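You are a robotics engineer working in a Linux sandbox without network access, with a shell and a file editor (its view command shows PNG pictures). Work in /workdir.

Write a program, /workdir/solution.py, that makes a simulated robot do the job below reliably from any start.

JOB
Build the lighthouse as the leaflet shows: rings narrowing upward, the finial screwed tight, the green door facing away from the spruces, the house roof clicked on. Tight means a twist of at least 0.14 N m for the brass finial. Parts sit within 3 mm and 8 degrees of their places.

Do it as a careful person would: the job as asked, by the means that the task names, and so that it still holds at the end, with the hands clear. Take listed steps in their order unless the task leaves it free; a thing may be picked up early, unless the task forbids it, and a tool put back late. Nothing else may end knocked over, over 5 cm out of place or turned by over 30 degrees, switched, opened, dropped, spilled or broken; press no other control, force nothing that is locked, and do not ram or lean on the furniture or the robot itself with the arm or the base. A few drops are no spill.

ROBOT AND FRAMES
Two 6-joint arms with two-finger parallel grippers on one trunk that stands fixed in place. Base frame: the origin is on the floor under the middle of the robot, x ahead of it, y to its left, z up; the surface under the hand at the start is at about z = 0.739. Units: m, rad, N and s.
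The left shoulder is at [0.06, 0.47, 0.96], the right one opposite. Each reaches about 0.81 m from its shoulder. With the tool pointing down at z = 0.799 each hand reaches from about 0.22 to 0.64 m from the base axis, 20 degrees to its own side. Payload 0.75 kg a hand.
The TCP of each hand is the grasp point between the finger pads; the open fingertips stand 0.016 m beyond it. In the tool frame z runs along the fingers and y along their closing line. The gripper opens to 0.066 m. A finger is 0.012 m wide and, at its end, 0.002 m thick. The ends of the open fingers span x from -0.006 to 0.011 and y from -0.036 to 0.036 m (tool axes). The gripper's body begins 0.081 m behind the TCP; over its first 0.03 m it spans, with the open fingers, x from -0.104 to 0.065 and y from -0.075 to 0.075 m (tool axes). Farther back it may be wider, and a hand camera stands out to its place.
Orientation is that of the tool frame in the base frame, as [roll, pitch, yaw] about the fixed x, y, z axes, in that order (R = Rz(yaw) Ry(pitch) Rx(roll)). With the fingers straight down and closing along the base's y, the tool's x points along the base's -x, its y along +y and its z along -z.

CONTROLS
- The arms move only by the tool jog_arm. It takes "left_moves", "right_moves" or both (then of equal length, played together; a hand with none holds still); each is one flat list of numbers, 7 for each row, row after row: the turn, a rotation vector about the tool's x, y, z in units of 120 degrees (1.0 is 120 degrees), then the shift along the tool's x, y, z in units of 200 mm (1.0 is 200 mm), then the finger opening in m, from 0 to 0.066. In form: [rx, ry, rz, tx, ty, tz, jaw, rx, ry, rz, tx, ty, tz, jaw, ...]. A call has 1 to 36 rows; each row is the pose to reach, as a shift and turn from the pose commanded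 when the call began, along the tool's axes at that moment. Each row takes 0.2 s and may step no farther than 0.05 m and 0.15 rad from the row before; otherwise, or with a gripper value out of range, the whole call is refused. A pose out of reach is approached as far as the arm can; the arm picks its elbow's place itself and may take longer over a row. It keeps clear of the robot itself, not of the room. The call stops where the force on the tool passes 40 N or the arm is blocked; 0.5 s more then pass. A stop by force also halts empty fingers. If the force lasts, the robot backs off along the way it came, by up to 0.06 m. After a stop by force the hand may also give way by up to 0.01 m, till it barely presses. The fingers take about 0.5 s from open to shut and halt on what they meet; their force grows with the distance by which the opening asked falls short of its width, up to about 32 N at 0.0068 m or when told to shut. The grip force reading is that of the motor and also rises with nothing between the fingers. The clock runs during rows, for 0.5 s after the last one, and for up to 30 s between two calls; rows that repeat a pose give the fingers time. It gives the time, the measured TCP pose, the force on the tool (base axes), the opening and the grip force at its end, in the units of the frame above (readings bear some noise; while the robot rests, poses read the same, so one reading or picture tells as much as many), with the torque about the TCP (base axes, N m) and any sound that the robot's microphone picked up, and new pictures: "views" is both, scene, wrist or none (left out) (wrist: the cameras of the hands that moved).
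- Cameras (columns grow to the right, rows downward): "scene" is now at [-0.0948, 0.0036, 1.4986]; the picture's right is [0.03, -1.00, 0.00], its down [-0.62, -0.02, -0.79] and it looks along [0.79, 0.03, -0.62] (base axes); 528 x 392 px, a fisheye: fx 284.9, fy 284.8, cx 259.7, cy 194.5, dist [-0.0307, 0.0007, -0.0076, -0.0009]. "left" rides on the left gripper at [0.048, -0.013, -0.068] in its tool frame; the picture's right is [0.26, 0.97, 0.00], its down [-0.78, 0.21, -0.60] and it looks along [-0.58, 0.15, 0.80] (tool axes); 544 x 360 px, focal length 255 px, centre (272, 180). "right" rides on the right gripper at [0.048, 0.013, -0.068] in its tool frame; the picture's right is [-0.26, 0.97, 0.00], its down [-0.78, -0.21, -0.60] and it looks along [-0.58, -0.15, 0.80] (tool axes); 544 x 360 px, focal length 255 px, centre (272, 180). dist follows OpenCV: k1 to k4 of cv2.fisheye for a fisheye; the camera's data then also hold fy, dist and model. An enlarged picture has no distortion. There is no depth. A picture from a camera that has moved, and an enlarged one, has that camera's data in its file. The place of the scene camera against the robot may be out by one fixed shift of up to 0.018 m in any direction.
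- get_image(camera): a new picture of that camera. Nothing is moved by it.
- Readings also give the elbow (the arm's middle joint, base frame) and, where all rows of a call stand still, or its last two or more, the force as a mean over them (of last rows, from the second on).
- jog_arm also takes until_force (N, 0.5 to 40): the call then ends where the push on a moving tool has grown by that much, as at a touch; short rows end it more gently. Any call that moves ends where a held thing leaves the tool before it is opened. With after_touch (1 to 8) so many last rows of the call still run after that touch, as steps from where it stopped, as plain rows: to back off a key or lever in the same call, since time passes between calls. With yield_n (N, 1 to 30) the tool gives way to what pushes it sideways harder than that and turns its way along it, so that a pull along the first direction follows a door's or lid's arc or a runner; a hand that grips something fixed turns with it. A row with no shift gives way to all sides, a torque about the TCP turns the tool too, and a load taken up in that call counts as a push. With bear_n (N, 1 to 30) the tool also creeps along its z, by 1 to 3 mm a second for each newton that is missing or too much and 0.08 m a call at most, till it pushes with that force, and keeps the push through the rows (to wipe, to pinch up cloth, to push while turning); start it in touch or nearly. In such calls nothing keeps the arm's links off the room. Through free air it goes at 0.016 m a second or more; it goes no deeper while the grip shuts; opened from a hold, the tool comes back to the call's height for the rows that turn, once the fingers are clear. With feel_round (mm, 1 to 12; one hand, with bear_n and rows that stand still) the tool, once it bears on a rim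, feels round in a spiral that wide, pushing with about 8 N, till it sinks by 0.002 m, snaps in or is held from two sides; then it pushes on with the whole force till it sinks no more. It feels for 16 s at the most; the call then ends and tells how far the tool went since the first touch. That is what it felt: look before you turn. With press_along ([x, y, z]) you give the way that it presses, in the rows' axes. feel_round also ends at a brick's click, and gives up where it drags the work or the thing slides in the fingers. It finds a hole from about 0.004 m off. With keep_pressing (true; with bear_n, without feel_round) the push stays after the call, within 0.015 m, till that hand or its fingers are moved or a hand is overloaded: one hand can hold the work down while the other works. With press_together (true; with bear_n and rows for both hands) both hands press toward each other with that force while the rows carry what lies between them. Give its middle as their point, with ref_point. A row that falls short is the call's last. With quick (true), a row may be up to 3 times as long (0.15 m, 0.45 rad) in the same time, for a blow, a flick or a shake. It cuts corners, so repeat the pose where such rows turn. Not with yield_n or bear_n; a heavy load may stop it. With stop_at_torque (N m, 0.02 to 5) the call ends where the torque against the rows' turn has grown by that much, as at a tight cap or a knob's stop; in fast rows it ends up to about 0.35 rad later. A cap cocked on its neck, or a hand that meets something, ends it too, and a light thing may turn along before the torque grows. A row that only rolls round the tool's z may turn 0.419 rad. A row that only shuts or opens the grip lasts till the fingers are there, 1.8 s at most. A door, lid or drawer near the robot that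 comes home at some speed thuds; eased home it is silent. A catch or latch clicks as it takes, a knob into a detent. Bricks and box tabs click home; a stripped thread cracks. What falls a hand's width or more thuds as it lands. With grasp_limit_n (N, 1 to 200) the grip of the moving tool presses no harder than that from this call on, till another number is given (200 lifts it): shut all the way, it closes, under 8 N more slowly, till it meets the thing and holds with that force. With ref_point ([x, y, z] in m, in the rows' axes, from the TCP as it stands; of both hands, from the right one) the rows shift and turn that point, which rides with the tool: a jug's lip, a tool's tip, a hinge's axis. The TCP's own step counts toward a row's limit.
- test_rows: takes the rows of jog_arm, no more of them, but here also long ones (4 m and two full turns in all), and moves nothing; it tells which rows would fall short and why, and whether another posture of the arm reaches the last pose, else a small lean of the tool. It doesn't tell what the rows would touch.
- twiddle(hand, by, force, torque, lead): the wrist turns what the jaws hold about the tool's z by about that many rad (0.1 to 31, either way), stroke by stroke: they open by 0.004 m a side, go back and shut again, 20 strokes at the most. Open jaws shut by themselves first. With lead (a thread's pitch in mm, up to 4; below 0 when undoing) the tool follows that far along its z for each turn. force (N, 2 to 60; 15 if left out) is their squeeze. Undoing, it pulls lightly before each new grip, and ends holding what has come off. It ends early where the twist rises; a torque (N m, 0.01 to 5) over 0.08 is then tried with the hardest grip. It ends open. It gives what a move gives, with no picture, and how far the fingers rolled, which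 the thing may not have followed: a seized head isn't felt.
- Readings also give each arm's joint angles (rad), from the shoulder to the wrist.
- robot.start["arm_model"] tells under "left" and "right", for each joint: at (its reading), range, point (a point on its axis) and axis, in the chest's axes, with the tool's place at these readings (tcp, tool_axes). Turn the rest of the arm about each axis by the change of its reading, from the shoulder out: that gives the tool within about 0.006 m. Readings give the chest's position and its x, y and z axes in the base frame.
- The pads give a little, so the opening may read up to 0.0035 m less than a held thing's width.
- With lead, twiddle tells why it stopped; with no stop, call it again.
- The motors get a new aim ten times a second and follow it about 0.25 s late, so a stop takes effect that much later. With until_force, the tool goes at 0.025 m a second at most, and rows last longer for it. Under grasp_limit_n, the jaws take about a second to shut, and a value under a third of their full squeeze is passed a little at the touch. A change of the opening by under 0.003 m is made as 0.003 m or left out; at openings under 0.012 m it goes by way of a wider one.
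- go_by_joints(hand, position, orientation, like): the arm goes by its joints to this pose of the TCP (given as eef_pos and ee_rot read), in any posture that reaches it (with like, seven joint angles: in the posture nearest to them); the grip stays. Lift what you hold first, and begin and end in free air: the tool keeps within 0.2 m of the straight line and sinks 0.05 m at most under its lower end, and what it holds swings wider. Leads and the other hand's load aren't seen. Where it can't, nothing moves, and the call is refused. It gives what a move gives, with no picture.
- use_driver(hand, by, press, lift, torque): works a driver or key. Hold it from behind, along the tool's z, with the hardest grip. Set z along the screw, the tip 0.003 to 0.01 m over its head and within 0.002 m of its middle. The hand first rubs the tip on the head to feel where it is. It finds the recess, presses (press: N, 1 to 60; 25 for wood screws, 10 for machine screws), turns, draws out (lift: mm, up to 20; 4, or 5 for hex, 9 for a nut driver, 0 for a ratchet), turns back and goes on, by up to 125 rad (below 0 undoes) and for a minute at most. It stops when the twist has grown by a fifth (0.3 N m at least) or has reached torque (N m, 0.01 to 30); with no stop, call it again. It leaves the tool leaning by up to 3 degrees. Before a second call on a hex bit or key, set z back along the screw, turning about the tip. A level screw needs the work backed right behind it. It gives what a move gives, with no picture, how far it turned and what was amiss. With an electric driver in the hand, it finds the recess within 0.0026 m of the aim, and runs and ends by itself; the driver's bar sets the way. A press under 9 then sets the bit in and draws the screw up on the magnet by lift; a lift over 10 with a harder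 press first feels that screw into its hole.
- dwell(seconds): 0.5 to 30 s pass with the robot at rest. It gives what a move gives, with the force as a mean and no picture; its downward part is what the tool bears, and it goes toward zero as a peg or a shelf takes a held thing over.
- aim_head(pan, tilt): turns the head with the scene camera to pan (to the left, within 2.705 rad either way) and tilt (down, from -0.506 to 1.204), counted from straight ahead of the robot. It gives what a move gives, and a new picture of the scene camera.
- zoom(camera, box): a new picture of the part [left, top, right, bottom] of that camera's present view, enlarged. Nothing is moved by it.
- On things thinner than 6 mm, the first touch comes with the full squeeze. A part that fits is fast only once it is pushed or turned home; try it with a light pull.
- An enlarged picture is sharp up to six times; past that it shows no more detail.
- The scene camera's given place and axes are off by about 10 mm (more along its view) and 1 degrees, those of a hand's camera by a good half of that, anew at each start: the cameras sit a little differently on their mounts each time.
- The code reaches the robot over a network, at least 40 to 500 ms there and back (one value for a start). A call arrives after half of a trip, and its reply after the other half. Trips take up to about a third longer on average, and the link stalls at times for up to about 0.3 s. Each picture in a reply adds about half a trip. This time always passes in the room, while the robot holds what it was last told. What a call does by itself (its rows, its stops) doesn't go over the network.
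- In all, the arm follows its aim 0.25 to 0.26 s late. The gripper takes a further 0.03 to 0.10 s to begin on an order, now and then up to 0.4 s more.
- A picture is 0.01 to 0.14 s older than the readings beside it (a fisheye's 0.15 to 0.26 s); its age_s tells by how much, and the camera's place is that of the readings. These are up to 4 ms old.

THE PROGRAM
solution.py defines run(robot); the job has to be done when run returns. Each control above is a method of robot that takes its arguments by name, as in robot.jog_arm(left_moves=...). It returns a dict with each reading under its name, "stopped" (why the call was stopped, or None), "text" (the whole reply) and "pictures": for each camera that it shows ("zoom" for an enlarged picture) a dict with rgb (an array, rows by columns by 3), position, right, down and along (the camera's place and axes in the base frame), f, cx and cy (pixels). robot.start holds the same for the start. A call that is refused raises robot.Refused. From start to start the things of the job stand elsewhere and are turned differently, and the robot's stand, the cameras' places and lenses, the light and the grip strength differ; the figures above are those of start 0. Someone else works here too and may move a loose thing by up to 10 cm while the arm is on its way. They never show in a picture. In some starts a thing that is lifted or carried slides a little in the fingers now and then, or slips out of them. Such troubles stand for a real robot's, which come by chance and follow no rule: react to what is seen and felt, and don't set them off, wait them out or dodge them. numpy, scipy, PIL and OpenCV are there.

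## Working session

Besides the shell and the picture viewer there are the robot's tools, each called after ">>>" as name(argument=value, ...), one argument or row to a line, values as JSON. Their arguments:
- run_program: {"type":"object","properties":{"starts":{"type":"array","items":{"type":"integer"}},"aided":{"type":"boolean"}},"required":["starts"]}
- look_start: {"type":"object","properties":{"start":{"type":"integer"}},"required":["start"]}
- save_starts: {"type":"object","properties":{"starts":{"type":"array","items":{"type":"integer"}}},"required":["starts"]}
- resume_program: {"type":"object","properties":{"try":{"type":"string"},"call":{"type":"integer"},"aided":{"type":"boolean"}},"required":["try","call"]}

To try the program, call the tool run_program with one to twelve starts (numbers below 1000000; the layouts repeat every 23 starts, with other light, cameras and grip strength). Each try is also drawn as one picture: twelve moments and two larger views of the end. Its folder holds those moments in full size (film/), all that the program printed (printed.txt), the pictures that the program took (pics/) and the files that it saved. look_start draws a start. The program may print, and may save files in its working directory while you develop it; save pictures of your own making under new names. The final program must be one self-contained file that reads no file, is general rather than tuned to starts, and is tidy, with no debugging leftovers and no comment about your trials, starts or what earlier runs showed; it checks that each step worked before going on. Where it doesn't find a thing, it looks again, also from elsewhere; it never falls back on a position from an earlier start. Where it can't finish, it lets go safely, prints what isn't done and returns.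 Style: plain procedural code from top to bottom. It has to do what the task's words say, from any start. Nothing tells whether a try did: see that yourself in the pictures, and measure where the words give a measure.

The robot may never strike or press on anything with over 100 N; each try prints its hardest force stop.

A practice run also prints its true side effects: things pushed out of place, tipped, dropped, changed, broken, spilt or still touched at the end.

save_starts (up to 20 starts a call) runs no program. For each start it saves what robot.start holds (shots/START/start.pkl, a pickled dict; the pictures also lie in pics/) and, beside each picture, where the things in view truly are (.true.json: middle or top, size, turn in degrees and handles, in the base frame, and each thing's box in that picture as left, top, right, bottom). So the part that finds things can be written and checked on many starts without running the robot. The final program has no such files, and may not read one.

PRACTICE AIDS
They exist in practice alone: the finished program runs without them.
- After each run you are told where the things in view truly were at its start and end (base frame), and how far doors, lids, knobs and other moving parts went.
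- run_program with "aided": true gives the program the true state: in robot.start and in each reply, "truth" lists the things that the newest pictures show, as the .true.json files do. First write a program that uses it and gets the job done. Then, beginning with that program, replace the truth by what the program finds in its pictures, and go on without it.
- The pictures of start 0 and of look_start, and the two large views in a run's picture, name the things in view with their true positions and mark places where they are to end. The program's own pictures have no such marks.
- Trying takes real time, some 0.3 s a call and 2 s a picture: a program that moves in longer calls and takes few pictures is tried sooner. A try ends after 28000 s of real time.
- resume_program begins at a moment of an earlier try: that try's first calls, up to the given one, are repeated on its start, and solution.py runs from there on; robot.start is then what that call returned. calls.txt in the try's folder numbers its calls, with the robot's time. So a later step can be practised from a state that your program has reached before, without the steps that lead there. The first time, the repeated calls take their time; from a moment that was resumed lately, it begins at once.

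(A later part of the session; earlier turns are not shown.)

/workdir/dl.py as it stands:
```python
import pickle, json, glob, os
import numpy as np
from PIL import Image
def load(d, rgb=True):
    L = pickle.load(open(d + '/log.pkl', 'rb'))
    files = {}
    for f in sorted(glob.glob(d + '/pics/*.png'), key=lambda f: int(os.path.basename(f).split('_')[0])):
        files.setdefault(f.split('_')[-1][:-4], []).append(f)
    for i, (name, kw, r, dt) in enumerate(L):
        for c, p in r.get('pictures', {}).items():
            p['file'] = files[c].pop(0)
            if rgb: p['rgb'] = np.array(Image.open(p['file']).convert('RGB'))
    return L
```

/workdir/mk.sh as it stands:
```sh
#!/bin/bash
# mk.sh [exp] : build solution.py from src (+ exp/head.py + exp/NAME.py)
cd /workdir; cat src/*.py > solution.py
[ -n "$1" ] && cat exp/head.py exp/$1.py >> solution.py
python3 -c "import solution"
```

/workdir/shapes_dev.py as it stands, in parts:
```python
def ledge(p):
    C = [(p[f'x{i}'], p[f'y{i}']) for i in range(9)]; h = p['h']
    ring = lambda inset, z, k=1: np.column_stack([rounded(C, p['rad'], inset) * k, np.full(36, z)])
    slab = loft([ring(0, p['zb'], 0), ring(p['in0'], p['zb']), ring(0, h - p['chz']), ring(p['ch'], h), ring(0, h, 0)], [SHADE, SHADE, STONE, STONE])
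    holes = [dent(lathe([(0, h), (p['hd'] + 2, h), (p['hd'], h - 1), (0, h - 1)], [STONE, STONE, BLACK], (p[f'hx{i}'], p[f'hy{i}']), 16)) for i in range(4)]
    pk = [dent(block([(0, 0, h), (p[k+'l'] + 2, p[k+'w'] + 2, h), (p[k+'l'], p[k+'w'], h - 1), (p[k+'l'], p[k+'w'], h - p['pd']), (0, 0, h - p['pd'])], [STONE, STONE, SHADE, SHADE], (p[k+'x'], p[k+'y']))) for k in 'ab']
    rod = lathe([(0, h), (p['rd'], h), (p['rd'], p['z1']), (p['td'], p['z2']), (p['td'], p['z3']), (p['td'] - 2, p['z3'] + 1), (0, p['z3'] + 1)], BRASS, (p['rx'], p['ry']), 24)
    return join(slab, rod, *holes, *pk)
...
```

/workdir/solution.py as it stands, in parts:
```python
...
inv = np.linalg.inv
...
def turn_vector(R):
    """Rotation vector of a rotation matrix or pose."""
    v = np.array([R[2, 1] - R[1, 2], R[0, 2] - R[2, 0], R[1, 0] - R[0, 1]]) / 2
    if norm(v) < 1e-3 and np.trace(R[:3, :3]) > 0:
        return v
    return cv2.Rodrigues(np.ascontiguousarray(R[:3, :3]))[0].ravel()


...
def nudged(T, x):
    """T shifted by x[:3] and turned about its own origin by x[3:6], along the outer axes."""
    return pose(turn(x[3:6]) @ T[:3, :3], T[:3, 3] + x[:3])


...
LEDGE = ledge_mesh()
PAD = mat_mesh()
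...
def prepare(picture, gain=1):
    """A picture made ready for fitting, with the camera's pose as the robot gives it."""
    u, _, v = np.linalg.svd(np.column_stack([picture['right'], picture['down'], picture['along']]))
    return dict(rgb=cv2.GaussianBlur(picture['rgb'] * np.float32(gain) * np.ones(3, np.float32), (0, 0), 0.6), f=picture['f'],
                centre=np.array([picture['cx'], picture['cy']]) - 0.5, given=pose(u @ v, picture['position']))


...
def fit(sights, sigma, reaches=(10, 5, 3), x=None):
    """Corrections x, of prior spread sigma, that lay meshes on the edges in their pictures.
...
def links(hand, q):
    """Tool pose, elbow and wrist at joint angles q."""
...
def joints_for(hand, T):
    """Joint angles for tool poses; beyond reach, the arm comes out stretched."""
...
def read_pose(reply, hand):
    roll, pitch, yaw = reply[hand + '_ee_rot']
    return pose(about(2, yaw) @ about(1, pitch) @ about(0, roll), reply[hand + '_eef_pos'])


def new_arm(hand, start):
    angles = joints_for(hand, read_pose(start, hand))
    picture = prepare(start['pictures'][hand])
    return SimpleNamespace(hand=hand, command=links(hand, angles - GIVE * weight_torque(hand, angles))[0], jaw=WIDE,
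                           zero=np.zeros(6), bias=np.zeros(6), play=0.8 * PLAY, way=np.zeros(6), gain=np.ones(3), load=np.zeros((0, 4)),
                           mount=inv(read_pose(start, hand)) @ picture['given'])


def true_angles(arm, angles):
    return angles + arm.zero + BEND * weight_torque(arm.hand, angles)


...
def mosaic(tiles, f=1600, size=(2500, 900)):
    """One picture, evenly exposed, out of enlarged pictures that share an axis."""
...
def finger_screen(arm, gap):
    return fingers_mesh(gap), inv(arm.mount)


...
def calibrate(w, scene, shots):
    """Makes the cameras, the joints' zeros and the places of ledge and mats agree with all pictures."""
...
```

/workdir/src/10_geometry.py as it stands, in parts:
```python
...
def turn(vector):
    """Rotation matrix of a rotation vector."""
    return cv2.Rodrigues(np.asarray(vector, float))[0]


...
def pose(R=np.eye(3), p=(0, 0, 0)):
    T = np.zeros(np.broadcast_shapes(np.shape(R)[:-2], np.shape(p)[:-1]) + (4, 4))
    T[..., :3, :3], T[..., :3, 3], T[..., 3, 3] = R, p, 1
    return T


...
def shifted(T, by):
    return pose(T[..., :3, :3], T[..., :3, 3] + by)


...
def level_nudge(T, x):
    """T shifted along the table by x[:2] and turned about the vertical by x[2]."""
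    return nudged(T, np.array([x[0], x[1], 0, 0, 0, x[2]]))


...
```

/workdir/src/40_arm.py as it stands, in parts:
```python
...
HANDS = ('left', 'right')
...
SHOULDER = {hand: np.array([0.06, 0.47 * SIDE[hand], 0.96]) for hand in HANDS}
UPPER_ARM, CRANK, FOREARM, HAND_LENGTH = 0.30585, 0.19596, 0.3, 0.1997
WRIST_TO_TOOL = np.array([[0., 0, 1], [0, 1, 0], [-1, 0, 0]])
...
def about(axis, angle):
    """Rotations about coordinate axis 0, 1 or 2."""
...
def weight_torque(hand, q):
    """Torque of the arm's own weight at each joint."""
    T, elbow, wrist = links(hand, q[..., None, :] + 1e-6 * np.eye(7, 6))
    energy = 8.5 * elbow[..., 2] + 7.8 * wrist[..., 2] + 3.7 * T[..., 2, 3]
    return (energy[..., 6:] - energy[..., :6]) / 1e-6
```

View /workdir/tmp/a.png

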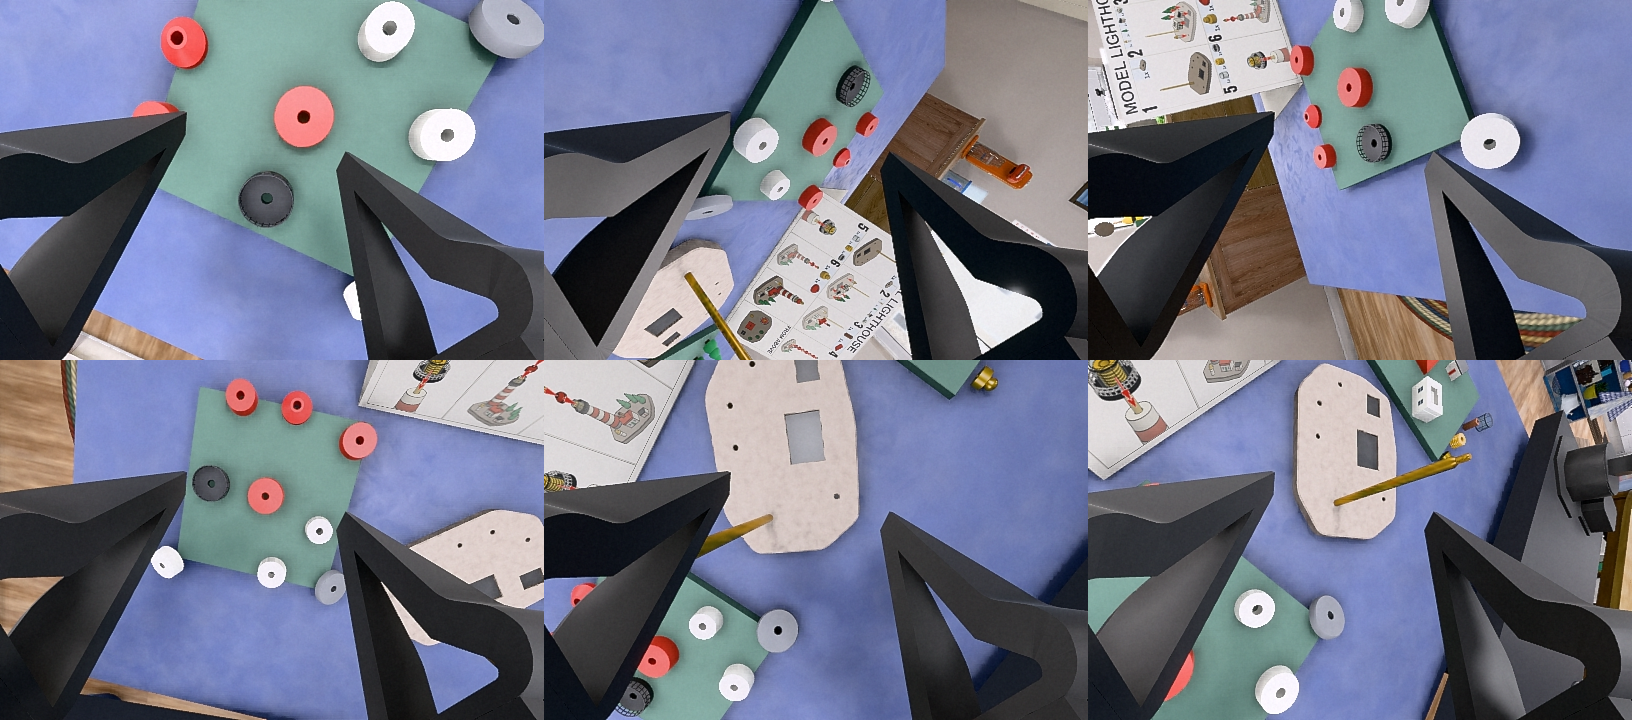

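```bash
cd /workdir
cat > tmp/k2.py <<'E'
exec(open('dev.py').read())
st=1
L=load(f'data/e6_{st}'); start=L[0][2]; M=pickle.load(open(f'tmp/mos{st}.pkl','rb'))
w=SimpleNamespace(**pickle.load(open(f'data/e6_{st}/w.pkl','rb')))
m=mosaic([r['pictures']['zoom'] for n,kw,r,dt in L if n=='zoom'])
scene=dict(prepare(m,w.gain),camera=w.head)
shots=[]
for i,(n,kw,r,dt) in enumerate(L):
    if n=='get_image':
        h=kw['camera']; arm=w.arms[h]; T=read_pose(L[i-1][2],h); p=prepare(r['pictures'][h],arm.gain)
        shots.append(dict(p,hand=h,angles=joints_for(h,T),gap=.066))
for it in range(3):
    sup=calibrate(w,scene,shots)
    print(np.mean(sup),(w.ledge-M['W'])[:3,3]*1e3,turn_vector(w.ledge[:3,:3]@inv(M['W'][:3,:3]))*1e3,(w.head-scene['given'])[:3,3]*1e3,turn_vector(w.head@inv(scene['given']))*1e3,*[a.zero*1e3 for a in w.arms.values()])
for h,a in w.arms.items():
    g=new_arm(h,start).mount; print((a.mount-g)[:3,3]*1e3,turn_vector(a.mount@inv(g))*1e3)
for pic in shots:
    arm=w.arms[pic['hand']]; C=links(pic['hand'],true_angles(arm,pic['angles']))[0]@arm.mount
    S=[dict(pic=pic,mesh=me,others=[finger_screen(arm,.066)],place=lambda x,T=T:inv(nudged(C,x))@T) for me,T in zip([LEDGE,PAD,PAD],[w.ledge,*w.mats])]
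    x,cov=fit(S,[.005]*3+[.02]*3,(5,3,3))
    print(pic['hand'],x*1e3,np.sqrt(np.diag(cov))*1e3,[round(float(s['support']),2) for s in S])
E
python3 tmp/k2.py
```

```text
0.6890679740313095 [ 9.23  7.1  -0.09] [-0.    0.    4.86] [ 8.41  3.95 10.29] [-4.67  5.52  9.14] [ -9.1   12.24 -14.2   63.5    0.2   12.64] [ -8.78   1.76  -4.25  57.76 -54.81 -14.55]
0.6886494001218957 [ 9.24  7.08 -0.08] [-0.    0.    4.75] [ 8.44  3.94 10.31] [-4.65  5.55  9.12] [ -9.09  12.2  -14.19  63.51   0.18  12.78] [ -8.8    1.75  -4.25  57.76 -54.81 -14.53]
0.6886487264325338 [ 9.26  7.07 -0.09] [-0.    0.    4.73] [ 8.44  3.96 10.33] [-4.67  5.55  9.09] [ -9.09  12.17 -14.18  63.5    0.16  12.79] [ -8.85   1.77  -4.26  57.76 -54.81 -14.56]
[-3.09 -3.26  2.79] [-6.92  2.59 -3.31]
[-6.99  1.74  9.24] [0.56 4.88 1.7 ]
left [ 0.59  0.17  2.01  4.32 -1.72 -0.48] [2.13 2.33 0.64 8.49 7.65 4.  ] [0.0, 0.6, 0.0]
left [ 0.93  2.15  1.23 -3.23  5.89 -2.23] [0.45 0.66 0.63 0.83 1.44 1.29] [0.67, 0.61, 0.5]
left [ 0.24 -0.8   2.29 12.96  0.42 -2.88] [0.52 1.56 1.96 1.82 3.83 1.61] [0.76, 0.63, 0.0]
left [ 3.52 -2.22  5.15 11.91  2.13 -1.02] [1.43 0.82 0.75 2.   3.86 1.16] [0.7, 0.7, 0.0]
left [ 1.67  1.    1.51 -1.1   5.83 -1.84] [0.49 0.59 0.67 0.86 1.69 1.56] [0.74, 0.58, 0.64]
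left [ 0.54 -0.45 -0.16  2.43  1.97 -2.84] [0.59 0.39 0.23 1.56 2.29 1.67] [0.78, 0.63, 0.0]
left [ 1.13  1.09  0.68 -6.28  8.78  0.17] [0.81 0.77 1.01 1.38 2.24 2.22] [0.72, 0.0, 0.62]
left [ 1.28  0.77  0.86 -0.73  5.91 -2.48] [0.4  0.37 0.46 0.86 1.74 1.45] [0.83, 0.33, 0.66]
left [-0.07 -0.42  0.31  1.92 -1.31 -2.03] [0.3  0.26 0.55 0.83 1.56 0.6 ] [0.73, 0.79, 0.71]
left [ 1.06 -1.31  0.23  3.56  4.22 -2.5 ] [0.69 0.31 0.56 1.32 2.2  0.92] [0.73, 0.93, 0.62]
left [ 2.26  0.74  0.79 -0.9   5.8   0.18] [0.68 0.83 0.5  1.82 2.17 0.92] [0.71, 0.7, 0.73]
left [ 1.   -0.21  0.11  0.32  5.03 -1.79] [0.45 0.34 0.11 1.08 1.79 0.54] [0.76, 0.53, 0.81]
right [-0.29  0.31 -1.19  1.73  3.64  0.8 ] [1.11 0.55 0.19 1.86 4.07 1.79] [0.92, 0.0, 0.76]
right [ 1.22 -2.03 -0.51  3.17 -0.29  2.82] [0.39 0.6  0.45 0.71 1.27 1.34] [0.74, 0.49, 0.82]
right [ 0.28  2.05 -3.45  5.46  5.28  0.01] [0.89 0.43 0.58 0.85 2.03 1.38] [0.66, 0.48, 0.82]
right [ 1.66 -1.94 -2.98  4.83  3.75 -5.18] [0.9  0.79 0.49 2.03 3.06 1.09] [0.81, 0.0, 0.81]
right [-1.26 -1.17 -0.11  3.29 -1.49  3.27] [0.68 0.39 0.18 1.42 2.68 0.99] [0.72, 0.93, 0.03]
right [ 0.5  -0.62 -0.76  2.77  2.02 -0.94] [0.47 0.25 0.63 1.32 1.47 1.22] [0.75, 0.54, 0.92]
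right [ 0.82 -0.79  1.3  -0.61  1.41  3.35] [0.95 0.89 0.85 2.15 3.22 1.1 ] [0.73, 0.75, 0.59]
right [-0.11 -0.61 -0.09  2.84  1.03  0.68] [0.63 0.37 0.62 0.96 1.8  1.26] [0.79, 0.6, 0.81]
right [-0.84  0.03 -0.39 -1.45 -1.83 -1.57] [0.83 0.86 0.96 1.39 2.21 2.51] [0.75, 0.53, 0.0]
right [ 0.73 -1.25 -1.92  4.89  3.4  -1.18] [0.41 0.39 0.68 1.32 1.56 1.04] [0.76, 0.65, 0.74]
right [-2.16 -0.31 -0.88  4.3   1.06 -4.63] [1.04 0.48 0.86 1.36 1.9  2.51] [0.74, 0.56, 0.93]
right [ 0.67 -2.37  0.71  4.84  2.68  0.19] [0.66 0.36 0.56 1.14 2.13 1.46] [0.63, 0.0, 0.73]
```

```bash
cd /workdir && cat > tmp/k3.py <<'E'
exec(open('dev.py').read())
for st in (0,1):
  L=load(f'data/e6_{st}',False)
  for n,kw,r,dt in [l for l in L if l[0]=='jog_arm'][::8]:
    print(st,np.array(r['chest position'])*1e3,np.ravel(r['chest axes'])*1e3,*[(joints_for(h,read_pose(r,h))-np.delete(r[h+'_joint angles'],2)*([-1,1,1,-1,1,-1] if h=='left' else 1))*1e3 for h in HANDS])
  for i,(n,kw,r,dt) in enumerate(L):
    if n=='get_image' and i%3==0:
        h=kw['camera']; p=prepare(dict(r['pictures'][h],rgb=np.zeros((5,5,3)))); G=inv(read_pose(L[i-1][2],h))@p['given']
        print(h,G[:3,3]*1e3,turn_vector(G)*1e3,r['pictures'][h]['f'],r['pictures'][h]['age_s'])
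E
python3 tmp/k3.py
```

```text
0 [ -0.1  -0.1 959.9] [1000.    0.    0.    0. 1000.    0.    0.    0. 1000.] [ 0.57  1.16  0.31 -0.75 -0.98 -1.3 ] [-0.46  0.09  1.21 -0.01 -0.8   2.02]
0 [ -0.1  -0.1 959.9] [1000.    0.    0.    0. 1000.    0.    0.    0. 1000.] [-0.07  0.78 -2.02  1.01  1.83 -1.36] [-0.51 -0.93  0.71 -0.28 -1.43  1.58]
0 [ -0.1  -0.1 959.9] [1000.    0.    0.    0. 1000.    0.    0.    0. 1000.] [-2.1  -0.33  0.99  0.2  -2.45 -1.76] [-0.51  0.07  0.71 -0.28 -1.43  1.58]
0 [ -0.1  -0.1 959.9] [1000.    0.    0.    0. 1000.    0.    0.    0. 1000.] [-0.31 -0.85  1.04  1.71 -2.29 -0.94] [-1.41  1.62 -1.55  1.37  0.37 -0.04]
0 [ -0.1  -0.1 959.9] [1000.    0.    0.    0. 1000.    0.    0.    0. 1000.] [-1.31 -0.85  1.04  1.71 -2.29 -0.94] [-1.17 -0.94 -0.01 -4.07  0.04  6.52]
left [ 47.27 -11.21 -67.24] [-545.28 -419.84 1265.54] 254.9 0.076
left [ 47.42 -11.33 -67.32] [-541.73 -418.78 1265.46] 254.9 0.088
left [ 47.32 -11.46 -67.14] [-543.26 -420.54 1264.83] 254.9 0.098
left [ 47.43 -11.13 -67.19] [-543.93 -419.03 1267.45] 254.9 0.082
left [ 47.34 -11.08 -67.21] [-540.91 -420.09 1265.66] 254.9 0.107
right [ 46.65  12.39 -67.99] [-448.57 -584.33 1760.55] 254.9 0.084
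right [ 46.87  12.57 -67.7 ] [-446.14 -583.87 1758.79] 254.9 0.083
right [ 46.62  12.65 -67.86] [-447.98 -583.41 1760.25] 254.9 0.101
right [ 46.52  13.05 -67.42] [-446.86 -584.09 1758.73] 254.9 0.084
1 [  0.2  -0.1 960. ] [1000.    0.    0.    0. 1000.    0.    0.    0. 1000.] [ 0.69  0.74 -0.61  0.68 -2.23 -1.13] [ 0.85  0.61 -1.01  0.09 -0.24  1.41]
1 [  0.2  -0.1 960. ] [1000.    0.    0.    0. 1000.    0.    0.    0. 1000.] [-0.33  0.38  0.18  1.34  1.01 -0.26] [ 0.44 -0.77 -0.7   0.26 -0.09  0.4 ]
1 [  0.2  -0.1 960. ] [1000.    0.    0.    0. 1000.    0.    0.    0. 1000.] [ 0.52  0.45 -0.26 -0.64  0.89  0.71] [-1.8  -0.14  0.5   1.46 -1.8  -1.08]
1 [  0.2  -0.1 960. ] [1000.    0.    0.    0. 1000.    0.    0.    0. 1000.] [ 0.55 -0.02  0.19 -0.64 -1.09  0.74] [ 0.95  0.83 -0.19  1.01  0.76  0.65]
1 [  0.2  -0.1 960. ] [1000.    0.    0.    0. 1000.    0.    0.    0. 1000.] [ 0.31 -0.19  0.69 -0.64 -1.42  0.5 ] [-0.06 -0.5   0.   -1.07 -0.43  0.43]
left [ 47.55 -10.95 -67.29] [-544.26 -420.24 1262.93] 254.9 0.123
left [ 47.23 -11.08 -67.5 ] [-542.88 -417.69 1263.73] 254.9 0.096
left [ 47.19 -11.04 -67.42] [-544.1  -420.51 1263.3 ] 254.9 0.104
left [ 47.63 -11.   -67.12] [-544.06 -419.   1265.54] 254.9 0.107
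right [ 46.45  12.88 -67.54] [-447.21 -580.81 1757.84] 254.9 0.103
right [ 46.78  12.32 -67.81] [-447.51 -582.2  1757.2 ] 254.9 0.123
right [ 46.19  12.6  -67.8 ] [-447.19 -582.46 1758.4 ] 254.9 0.093
right [ 46.16  12.68 -67.76] [-449.67 -580.51 1759.37] 254.9 0.099
```

```bash
cd /workdir && cat > tmp/k4.py <<'E'
exec(open('dev.py').read())
def dataset(d):
    L=load(d); w=SimpleNamespace(**pickle.load(open(d+'/w.pkl','rb'))); out=[]
    for i,(n,kw,r,dt) in enumerate(L):
        if n!='get_image': continue
        h=kw['camera']; arm=w.arms[h]; pic=prepare(r['pictures'][h],arm.gain); a=joints_for(h,read_pose(L[i-1][2],h))
        C=links(h,true_angles(arm,a))[0]@arm.mount
        # x: camera 6, mats 6, focal 1, mat height
        K=lambda x:np.diag([1+x[12],1+x[12],1,1])
        S=[dict(pic=pic,mesh=me,others=[finger_screen(arm,.066)],place=lambda x,T=T,k=k:K(x)@inv(nudged(C,x))@(level_nudge(T,x[3+3*k:]) if k else T)) for k,(me,T) in enumerate(zip([LEDGE,PAD,PAD],[w.ledge,*w.mats]))]
        sg=np.array([.01]*3+[.03]*3+[.003,.003,.01]*2+[.01])
        x,cov=fit(S,sg,(8,5,3,3)); 
        if S[0]['support']<.3: S=S[1:]; x,cov=fit(S,sg,(8,5,3,3))
        H=inv(cov)-np.diag(sg**-2); g=inv(cov)@x
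        e,U=np.linalg.eigh(H*sg*sg[:,None]); k=e>1e-2; A=(U[:,k]*np.sqrt(e[k])).T/sg; b=(U[:,k]/np.sqrt(e[k])).T@(g*sg)
        prev=[l[2] for l in L[:i-1] if l[0]=='jog_arm'][-1]
        out.append(dict(h=h,a=a,C=C,A=A,b=b,tau=weight_torque(h,a),way=np.sign(a-joints_for(h,read_pose(prev,h)))))
    tr=[t for t in L[-2][2]['truth'] if 'ledge' in t['name']][0]
    return w,out,np.array([*tr['centre'][:2],tr['foot_top_z'][0]])
from scipy.optimize import least_squares
EXT=dict(tilt=[.02]*2,base=[.01]*3,bend=[.003,.003,.01,.02],lash=[.01]*4,way=[.01]*6,gain=[.02]*6,focal=[.02])
def solve(w,D,true,ext,quiet=False):
    sp=dict(world=[.02]*3+[.03],size=[.03],mats=[.01,.01,.03]*2)
    for h in HANDS:
        sp[h]=[.03]*6; sp[h+'m']=[.0007]*3+[.006]*3
        for e in ext: sp[h+e]=EXT[e]
    sg=np.concatenate(list(sp.values())); at=dict(zip(sp,np.split(np.arange(len(sg)),np.cumsum([len(v) for v in sp.values()]))))
    def res(z):
        x=z*sg; g=lambda k,n:x[at[k]] if k in at else np.zeros(n); r=[z]
        W=nudged(w.ledge,np.array([*x[:3],0,0,x[3]])); back=w.ledge@inv(W)
        for d in D:
            h=d['h']; arm=w.arms[h]; q=true_angles(arm,d['a'])+g(h,6)+g(h+'way',6)*d['way']+g(h+'gain',6)*(d['a']-[0,0,1.5,0,1,0])
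            q[1:5]+=g(h+'bend',4)*d['tau'][1:5]+g(h+'lash',4)*np.tanh(d['tau'][1:5]/.05)
            T=links(h,q)[0]@nudged(arm.mount,g(h+'m',6)); T=pose(turn([*g(h+'tilt',2),0]),SHOULDER[h]+g(h+'base',3))@shifted(T,-SHOULDER[h])
            T=back@T; T[:3,3]=w.ledge[:3,3]+(T[:3,3]-w.ledge[:3,3])/(1+x[4])
            e=np.concatenate([T[:3,3]-d['C'][:3,3],turn_vector(T@inv(d['C'])),x[5:11],g(h+'focal',1)])
            N=np.eye(len(d['b']))+d['A'][:,:6]@np.diag(np.array([.00015]*3+[.001]*3)**2)@d['A'][:,:6].T
            r.append(np.linalg.solve(np.linalg.cholesky(N),d['A']@e-d['b']))
        return np.concatenate(r)
    s=least_squares(res,np.zeros(len(sg)),max_nfev=5); x=s.x*sg
    print(ext,'chi2',round(2*s.cost),'n',len(s.fun)-len(sg),'ledge err',(w.ledge[:3,3]+x[:3]-true)*1e3,*[f'\n     {h}{e} {x[at[h+e]]*1e3+(w.arms[h].zero*1e3 if not e else 0)}' for e in ('',*ext) for h in HANDS if not quiet])
if __name__=='__main__':
  for st in (1,0):
    w,D,true=dataset(f'data/e6_{st}')
    for ext in [()]+[(e,) for e in EXT]: solve(w,D,true,ext,True)
    solve(w,D,true,tuple(EXT))
E
python3 tmp/k4.py
```

```text
() chi2 970 n 279 ledge err [7.82 7.69 0.83]
('tilt',) chi2 586 n 279 ledge err [7.34 8.61 0.14]
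('base',) chi2 914 n 279 ledge err [ 7.84  7.28 -0.32]
('bend',) chi2 797 n 279 ledge err [6.81 8.75 0.87]
('lash',) chi2 884 n 279 ledge err [7.7  8.21 0.45]
('way',) chi2 860 n 279 ledge err [7.49 7.97 0.81]
('gain',) chi2 803 n 279 ledge err [7.31 8.97 0.61]
('focal',) chi2 968 n 279 ledge err [7.78 7.64 0.87]
('tilt', 'base', 'bend', 'lash', 'way', 'gain', 'focal') chi2 372 n 279 ledge err [ 7.47  7.41 -0.72] 
     left [-11.14 -14.69 -24.84  63.45   4.36  13.09] 
     right [ -6.37   0.15   9.15  55.83 -55.89 -12.12] 
     lefttilt [14.07 14.18] 
     righttilt [4.84 1.16] 
     leftbase [0.47 1.34 1.75] 
     rightbase [-0.03 -1.42 -1.59] 
     leftbend [ 1.46  2.94 -2.    1.44] 
     rightbend [-0.49 -3.13  0.02  0.64] 
     leftlash [-2.98 -1.19 -0.51  1.39] 
     rightlash [-0.21  1.49  2.18  0.5 ] 
     leftway [-0.38 -0.05  0.41  0.26  0.26 -2.74] 
     rightway [ 0.04  0.75  0.95  1.43  0.15 -0.21] 
     leftgain [ 0.86  5.65 13.28  0.64  6.43  0.9 ] 
     rightgain [ 0.4   5.89 -1.35  1.6  -3.13  0.57] 
     leftfocal [-2.88] 
     rightfocal [-1.39]
() chi2 1044 n 268 ledge err [ 4.63 -2.85 -0.4 ]
('tilt',) chi2 1004 n 268 ledge err [ 4.88 -2.31 -0.77]
('base',) chi2 1032 n 268 ledge err [ 4.66 -3.51 -0.31]
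('bend',) chi2 985 n 268 ledge err [ 4.35 -2.76 -0.57]
('lash',) chi2 1039 n 268 ledge err [ 4.61 -2.9  -0.61]
('way',) chi2 1003 n 268 ledge err [ 4.75 -2.92 -0.55]
('gain',) chi2 961 n 268 ledge err [ 4.59 -2.52 -0.37]
('focal',) chi2 1040 n 268 ledge err [ 4.58 -2.98 -0.34]
('tilt', 'base', 'bend', 'lash', 'way', 'gain', 'focal') chi2 796 n 268 ledge err [ 4.5  -4.17 -0.39] 
     left [ 10.5   -8.22  -6.89 -27.21  -8.81 -37.16] 
     right [  3.51   7.16  -4.49 -31.27  -5.92 -54.59] 
     lefttilt [0.48 4.2 ] 
     righttilt [-0.87 -2.25] 
     leftbase [ 0.07 -0.44  2.19] 
     rightbase [-0.12  0.54 -2.06] 
     leftbend [ 0.94 -2.95 -1.22  8.59] 
     rightbend [-1.65  1.57  1.84 -7.18] 
     leftlash [-1.63  0.79  1.63  1.46] 
     rightlash [-0.08  0.46  1.4   1.39] 
     leftway [-0.64 -0.63 -0.87  1.32 -0.23 -1.15] 
     rightway [ 0.62  1.47  2.02 -0.27  1.78  2.81] 
     leftgain [ 5.18 17.02 11.31 -1.38  6.95  0.88] 
     rightgain [ 0.47  5.96 -4.43  2.92 -4.28 -0.62] 
     leftfocal [3.66] 
     rightfocal [-4.77]
```

```bash
cd /workdir && python3 - <<'E'
s=open('tmp/k4.py').read()
s=s.replace("T=links(h,q)[0]@nudged","T=links2(h,q,g(h+'twist',4),g(h+'len',3))@nudged").replace("EXT=dict(","""def links2(h,q,t,l):
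    R=about(2,q[0])@about(0,t[0])@about(1,q[1]+CRANK); e=SHOULDER[h]+(UPPER_ARM+l[0])*R[:,2]
    R=R@about(2,t[1])@about(0,t[2])@about(1,q[2]-CRANK-np.pi/2)@about(2,t[3]); wr=e+(FOREARM+l[1])*R[:,0]
    R=R@about(0,q[3])@about(1,q[4])@about(0,q[5]); return pose(R@WRIST_TO_TOOL,wr+(HAND_LENGTH+l[2])*R[:,0])
EXT=dict(twist=[.02]*4,len=[.004]*3,""").replace("for st in (1,0):","for st in (1,):")
s=s.replace("    print(ext,'chi2'","    if not quiet: print([round((r**2).sum()) for r in np.split(s.fun[len(sg):],np.cumsum([len(d['b']) for d in D]))])\n    print(ext,'chi2'")
s+="    solve(w,D,true,('twist',)); solve(w,D,true,('tilt',)); solve(w,D,true,())\n    for d in D: print(d['h'],d['a'],d['tau'],np.linalg.svd(d['A']*np.array([.01]*3+[.03]*3+[.003,.003,.01]*2+[.01]))[1][:6])\n"
open('tmp/k4.py','w').write(s)
E
python3 tmp/k4.py | cut -c1-170
```

```text
() chi2 970 n 279 ledge err [7.82 7.69 0.83]
('twist',) chi2 926 n 279 ledge err [7.71 7.86 0.73]
('len',) chi2 870 n 279 ledge err [6.04 5.94 1.09]
('tilt',) chi2 586 n 279 ledge err [7.34 8.61 0.14]
('base',) chi2 914 n 279 ledge err [ 7.84  7.29 -0.32]
('bend',) chi2 797 n 279 ledge err [6.82 8.75 0.87]
('lash',) chi2 884 n 279 ledge err [7.7  8.21 0.45]
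('way',) chi2 860 n 279 ledge err [7.49 7.97 0.81]
('gain',) chi2 803 n 279 ledge err [7.31 8.97 0.61]
('focal',) chi2 968 n 279 ledge err [7.78 7.64 0.87]
[3, 17, 6, 5, 15, 3, 15, 6, 8, 17, 10, 13, 4, 94, 20, 12, 12, 18, 12, 9, 11, 5, 11, 5, 0]
('twist', 'len', 'tilt', 'base', 'bend', 'lash', 'way', 'gain', 'focal') chi2 338 n 279 ledge err [7.49 5.93 0.51] 
     left [-12.12 -10.6  -18.33  64.25   2.71  11.52] 
     right [ -8.94  -0.27  12.78  57.67 -55.58 -12.86] 
     lefttwist [-0.82 -1.71  0.71 -1.9 ] 
     righttwist [-3.58  3.07  1.3  -0.95] 
     leftlen [1.3  1.8  1.27] 
     rightlen [ 1.54 -1.34 -0.72] 
     lefttilt [13.81 11.67] 
     righttilt [4.13 2.21] 
     leftbase [-0.27  2.23  3.52] 
     rightbase [ 0.71 -1.94 -3.67] 
     leftbend [ 0.84  1.9  -0.45 -1.62] 
     rightbend [-0.81 -3.59 -1.32 -1.9 ] 
     leftlash [-2.51 -0.45  0.21  1.19] 
     rightlash [-0.2   1.92  2.6  -0.  ] 
     leftway [-0.31  0.03  0.03  0.1  -0.21 -2.1 ] 
     rightway [0.3  0.7  0.04 0.92 0.6  0.75] 
     leftgain [-1.28  4.09  7.81  2.07  4.43  0.77] 
     rightgain [ 1.14  1.45 -3.94  2.58 -2.07  0.41] 
     leftfocal [-1.84] 
     rightfocal [-2.32]
[61, 41, 70, 81, 23, 16, 37, 16, 30, 54, 30, 18, 27, 99, 60, 81, 32, 28, 45, 17, 4, 18, 16, 19, 0]
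('twist',) chi2 926 n 279 ledge err [7.71 7.86 0.73] 
     left [ -3.54   8.44 -10.07  62.82   0.28  11.18] 
     right [ -5.1   -0.87  -0.42  54.65 -55.98  -9.56] 
     lefttwist [ 1.9  -5.3   1.98 -2.36] 
     righttwist [ 2.42 -1.02  0.63 -0.33]
[13, 29, 8, 56, 20, 19, 18, 9, 16, 21, 16, 25, 16, 97, 43, 56, 15, 19, 17, 10, 12, 13, 20, 15, 0]
('tilt',) chi2 586 n 279 ledge err [7.34 8.61 0.14] 
     left [-9.21 -6.43 -9.5  63.32  3.26 12.15] 
     right [ -5.94   2.18   0.1   56.21 -56.74 -13.51] 
     lefttilt [11.19  9.79] 
     righttilt [5.87 0.42]
[64, 43, 74, 101, 32, 11, 41, 19, 30, 49, 27, 19, 27, 96, 60, 85, 30, 34, 42, 17, 4, 18, 18, 24, 0]
() chi2 970 n 279 ledge err [7.82 7.69 0.83] 
     left [-9.68  8.04 -9.95 63.46  0.1  11.  ] 
     right [ -6.63  -0.84  -0.66  56.69 -55.9   -9.86]
left [-0.21  0.29  1.83 -0.46  0.79 -1.47] [0.   5.98 3.15 0.2  0.13 0.  ] [114.35  89.47  35.18  13.74   3.24   1.4 ]
left [-1.31 -0.08  2.55  1.05  1.08 -0.78] [ 0.    2.8   2.1  -0.35 -0.4   0.  ] [150.22  89.47  50.36  25.22  14.52  12.26]
left [ 0.42 -0.22  2.5  -1.04  1.08  0.55] [ 0.    2.5   2.67  0.43 -0.29  0.  ] [136.52 101.85  32.01  17.43   9.41   4.59]
left [-0.21  0.74  0.56  0.    1.84  2.43] [ 0.    8.27  3.33 -0.   -0.    0.  ] [119.9   99.5   37.74  27.08  10.46   5.91]
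left [-1.31  0.82  0.65  0.39  1.49 -1.89] [ 0.    8.77  3.56 -0.28  0.13  0.  ] [137.98 130.41  48.54  38.07  15.15  11.56]
left [-0.78  0.85  0.88 -0.34  1.14 -1.71] [0.   8.9  3.62 0.22 0.18 0.  ] [185.92 113.91  75.3   26.34  17.17  10.03]
left [-1.44  0.23  2.12  1.19  0.9  -0.52] [ 0.    5.15  2.64 -0.38 -0.28  0.  ] [123.96  81.73  28.76  18.13   8.42   8.15]
left [-0.94  0.29  1.76  0.04  0.64 -0.07] [ 0.    6.22  3.38 -0.01  0.32  0.  ] [196.44 127.22  60.54  31.22  23.32  11.91]
left [-0.44  0.17  2.03 -1.12  0.89  0.32] [ 0.    5.21  3.    0.41 -0.18  0.  ] [173.67 136.4   64.97  43.75  26.24  14.54]
left [-0.45  0.56  1.14 -0.41  1.27  2.01] [0.   7.76 3.55 0.28 0.11 0.  ] [191.18 155.76  55.86  52.99  14.66  10.79]
left [-1.36  0.48  1.37  0.91  1.1   2.14] [ 0.    7.35  3.53 -0.5   0.02  0.  ] [148.85 137.55  68.72  40.77  13.07  11.06]
left [-1.03  0.9   0.74  0.34  1.22  2.75] [ 0.    9.1   3.65 -0.23  0.19  0.  ] [246.5  145.57 102.6   60.83  25.68  15.49]
right [ 0.52  0.36  1.72 -0.45  0.83 -2.52] [0.   6.43 3.22 0.21 0.13 0.  ] [241.44 110.48  70.02  36.91  18.6    8.7 ]
right [ 1.24 -0.08  2.55 -1.06  1.06  0.76] [ 0.    2.82  2.14  0.35 -0.39  0.  ] [160.96 107.39  56.74  37.81  17.25  13.39]
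right [-0.56  0.41  1.81  0.97  1.18  2.61] [ 0.    6.23  2.73 -0.45 -0.29  0.  ] [146.41  82.8   40.93  29.2   16.14   9.36]
right [ 0.38  0.84  0.6  -0.01  1.71  2.65] [ 0.    8.67  3.42  0.   -0.    0.  ] [187.14 129.59  61.56  36.07  15.12   8.66]
right [ 0.98  0.7   1.12 -0.37  1.06 -2.67] [0.   8.32 3.54 0.23 0.16 0.  ] [273.31 122.97  88.95  37.67  21.53  11.04]
right [ 0.33  0.44  1.37  0.43  1.2  -2.1 ] [ 0.    7.09  3.46 -0.28  0.07  0.  ] [208.05 144.83  49.86  46.48  15.53  13.15]
right [ 1.35  0.34  1.58 -0.94  1.09 -2.03] [ 0.    6.53  3.43  0.5  -0.03  0.  ] [174.   143.43  77.62  40.04  13.86   8.62]
right [ 0.67 -0.04  2.03  0.1   0.72 -1.  ] [ 0.    4.43  3.46 -0.04  0.3   0.  ] [165.51 108.41  45.57  34.16  19.94  10.07]
right [ 1.45  0.12  2.28 -1.19  0.94  0.6 ] [ 0.    4.37  2.48  0.38 -0.32  0.  ] [115.8   87.31  30.13  16.04   8.6    7.42]
right [0.24 0.47 1.43 0.93 1.14 2.01] [ 0.    7.2   3.43 -0.51 -0.05  0.  ] [156.08 128.77  49.09  47.28  17.26  11.84]
right [ 0.4  -0.06  2.52  1.98  0.35  2.43] [ 0.    3.54  2.68 -0.15 -0.37  0.  ] [210.47  84.64  43.22  20.33  10.26   8.6 ]
right [ 1.12  0.72  0.92 -0.38  1.27  2.64] [0.   8.46 3.61 0.26 0.15 0.  ] [141.27  87.69  43.1   20.71  15.5   10.81]
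```

```bash
cd /workdir && python3 - <<'E'
s=open('tmp/k4.py').read()
s=s.replace("            T=back@T;","            T=pose(turn([*g('leftall',2),0]),[0,0,.96])@shifted(T,[0,0,-.96])\n            T=back@T;").replace("EXT=dict(twist","EXT=dict(all=[.02]*2,twist")
s=s[:s.index("if __name__")]+'''if __name__=='__main__':
    w,D,true=dataset(f'data/e6_1'); del D[13]
    for ext in [('all',e,) for e in EXT]: solve(w,D,true,ext,True)
    solve(w,D,true,('all',)); solve(w,D,true,('tilt','base')); solve(w,D,true,('tilt','base','bend'));solve(w,D,true,('tilt','base','lash')); solve(w,D,true,('tilt','base','way'))
'''
open('tmp/k4.py','w').write(s)
E
python3 tmp/k4.py | cut -c1-170
```

```text
('all', 'all') chi2 586 n 266 ledge err [ 7.3   6.57 -0.33]
('all', 'twist') chi2 531 n 266 ledge err [ 7.17  6.64 -0.11]
('all', 'len') chi2 471 n 266 ledge err [5.97 4.56 0.66]
('all', 'tilt') chi2 466 n 266 ledge err [ 7.28  7.96 -0.22]
('all', 'base') chi2 539 n 266 ledge err [ 7.5   7.34 -0.93]
('all', 'bend') chi2 448 n 266 ledge err [6.18 6.95 0.03]
('all', 'lash') chi2 537 n 266 ledge err [ 7.33  7.01 -0.37]
('all', 'way') chi2 501 n 266 ledge err [ 7.28  6.88 -0.7 ]
('all', 'gain') chi2 431 n 266 ledge err [ 6.3   5.81 -0.16]
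('all', 'focal') chi2 583 n 266 ledge err [ 7.33  6.54 -0.4 ]
[18, 29, 35, 61, 22, 10, 33, 10, 17, 25, 24, 19, 16, 47, 71, 18, 14, 32, 18, 14, 11, 20, 14, 0]
('all',) chi2 586 n 266 ledge err [ 7.3   6.57 -0.33] 
     left [-11.36   5.66 -10.95  63.31  -0.79  10.55] 
     right [ -9.11  -4.2    1.86  56.31 -54.63 -16.13] 
     leftall [5.19 4.41] 
     rightall [0. 0.]
[11, 24, 13, 58, 18, 18, 21, 8, 16, 21, 16, 20, 12, 39, 49, 8, 16, 15, 11, 10, 9, 19, 11, 0]
('tilt', 'base') chi2 448 n 266 ledge err [ 7.44  7.75 -0.63] 
     left [-11.53  -3.13 -11.05  63.43   1.52  11.04] 
     right [ -5.89   3.13  -1.19  56.48 -56.29 -13.29] 
     lefttilt [10.95 10.21] 
     righttilt [ 6.24 -0.29] 
     leftbase [0.57 0.99 1.53] 
     rightbase [-0.13 -1.16 -1.4 ]
[5, 20, 11, 58, 17, 7, 18, 10, 14, 17, 14, 16, 8, 29, 37, 16, 17, 12, 10, 15, 7, 14, 12, 0]
('tilt', 'base', 'bend') chi2 391 n 266 ledge err [6.51 7.75 0.43] 
     left [-11.91 -13.93  -3.94  63.71   1.97  10.56] 
     right [ -5.78  -8.01   8.11  56.43 -56.08 -13.77] 
     lefttilt [12.49 12.57] 
     righttilt [6.32 1.15] 
     leftbase [0.69 0.25 1.23] 
     rightbase [-0.01 -0.42 -1.36] 
     leftbend [ 0.69 -1.1  -4.06 -2.18] 
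     rightbend [ 1.03 -1.77 -0.81  0.64]
[11, 23, 14, 59, 17, 17, 20, 8, 16, 20, 16, 20, 12, 39, 48, 8, 16, 16, 11, 9, 10, 19, 12, 0]
('tilt', 'base', 'lash') chi2 445 n 266 ledge err [ 7.43  7.83 -0.55] 
     left [-11.38  -2.85 -11.5   63.4    1.99  11.08] 
     right [ -5.8    3.18  -1.61  56.53 -56.36 -13.17] 
     lefttilt [12.07 11.47] 
     righttilt [ 6.24 -0.35] 
     leftbase [0.59 0.97 1.33] 
     rightbase [-0.14 -1.16 -1.21] 
     leftlash [-1.7   0.3  -0.92 -0.56] 
     rightlash [ 0.21  0.3   0.1  -0.21]
[13, 22, 13, 58, 17, 10, 18, 7, 14, 23, 15, 20, 10, 36, 40, 12, 18, 12, 10, 7, 10, 12, 10, 0]
('tilt', 'base', 'way') chi2 411 n 266 ledge err [ 7.18  7.87 -0.47] 
     left [-11.3   -5.59  -8.44  63.43   0.84  11.08] 
     right [ -6.04   0.47   0.    55.97 -56.4  -14.14] 
     lefttilt [11.1  10.32] 
     righttilt [5.25 1.7 ] 
     leftbase [0.66 0.58 1.26] 
     rightbase [-0.15 -0.77 -1.17] 
     leftway [-0.29  0.99  0.52  0.19  0.29 -0.17] 
     rightway [-0.23  1.19  0.55  0.82 -0.49  0.36]
```

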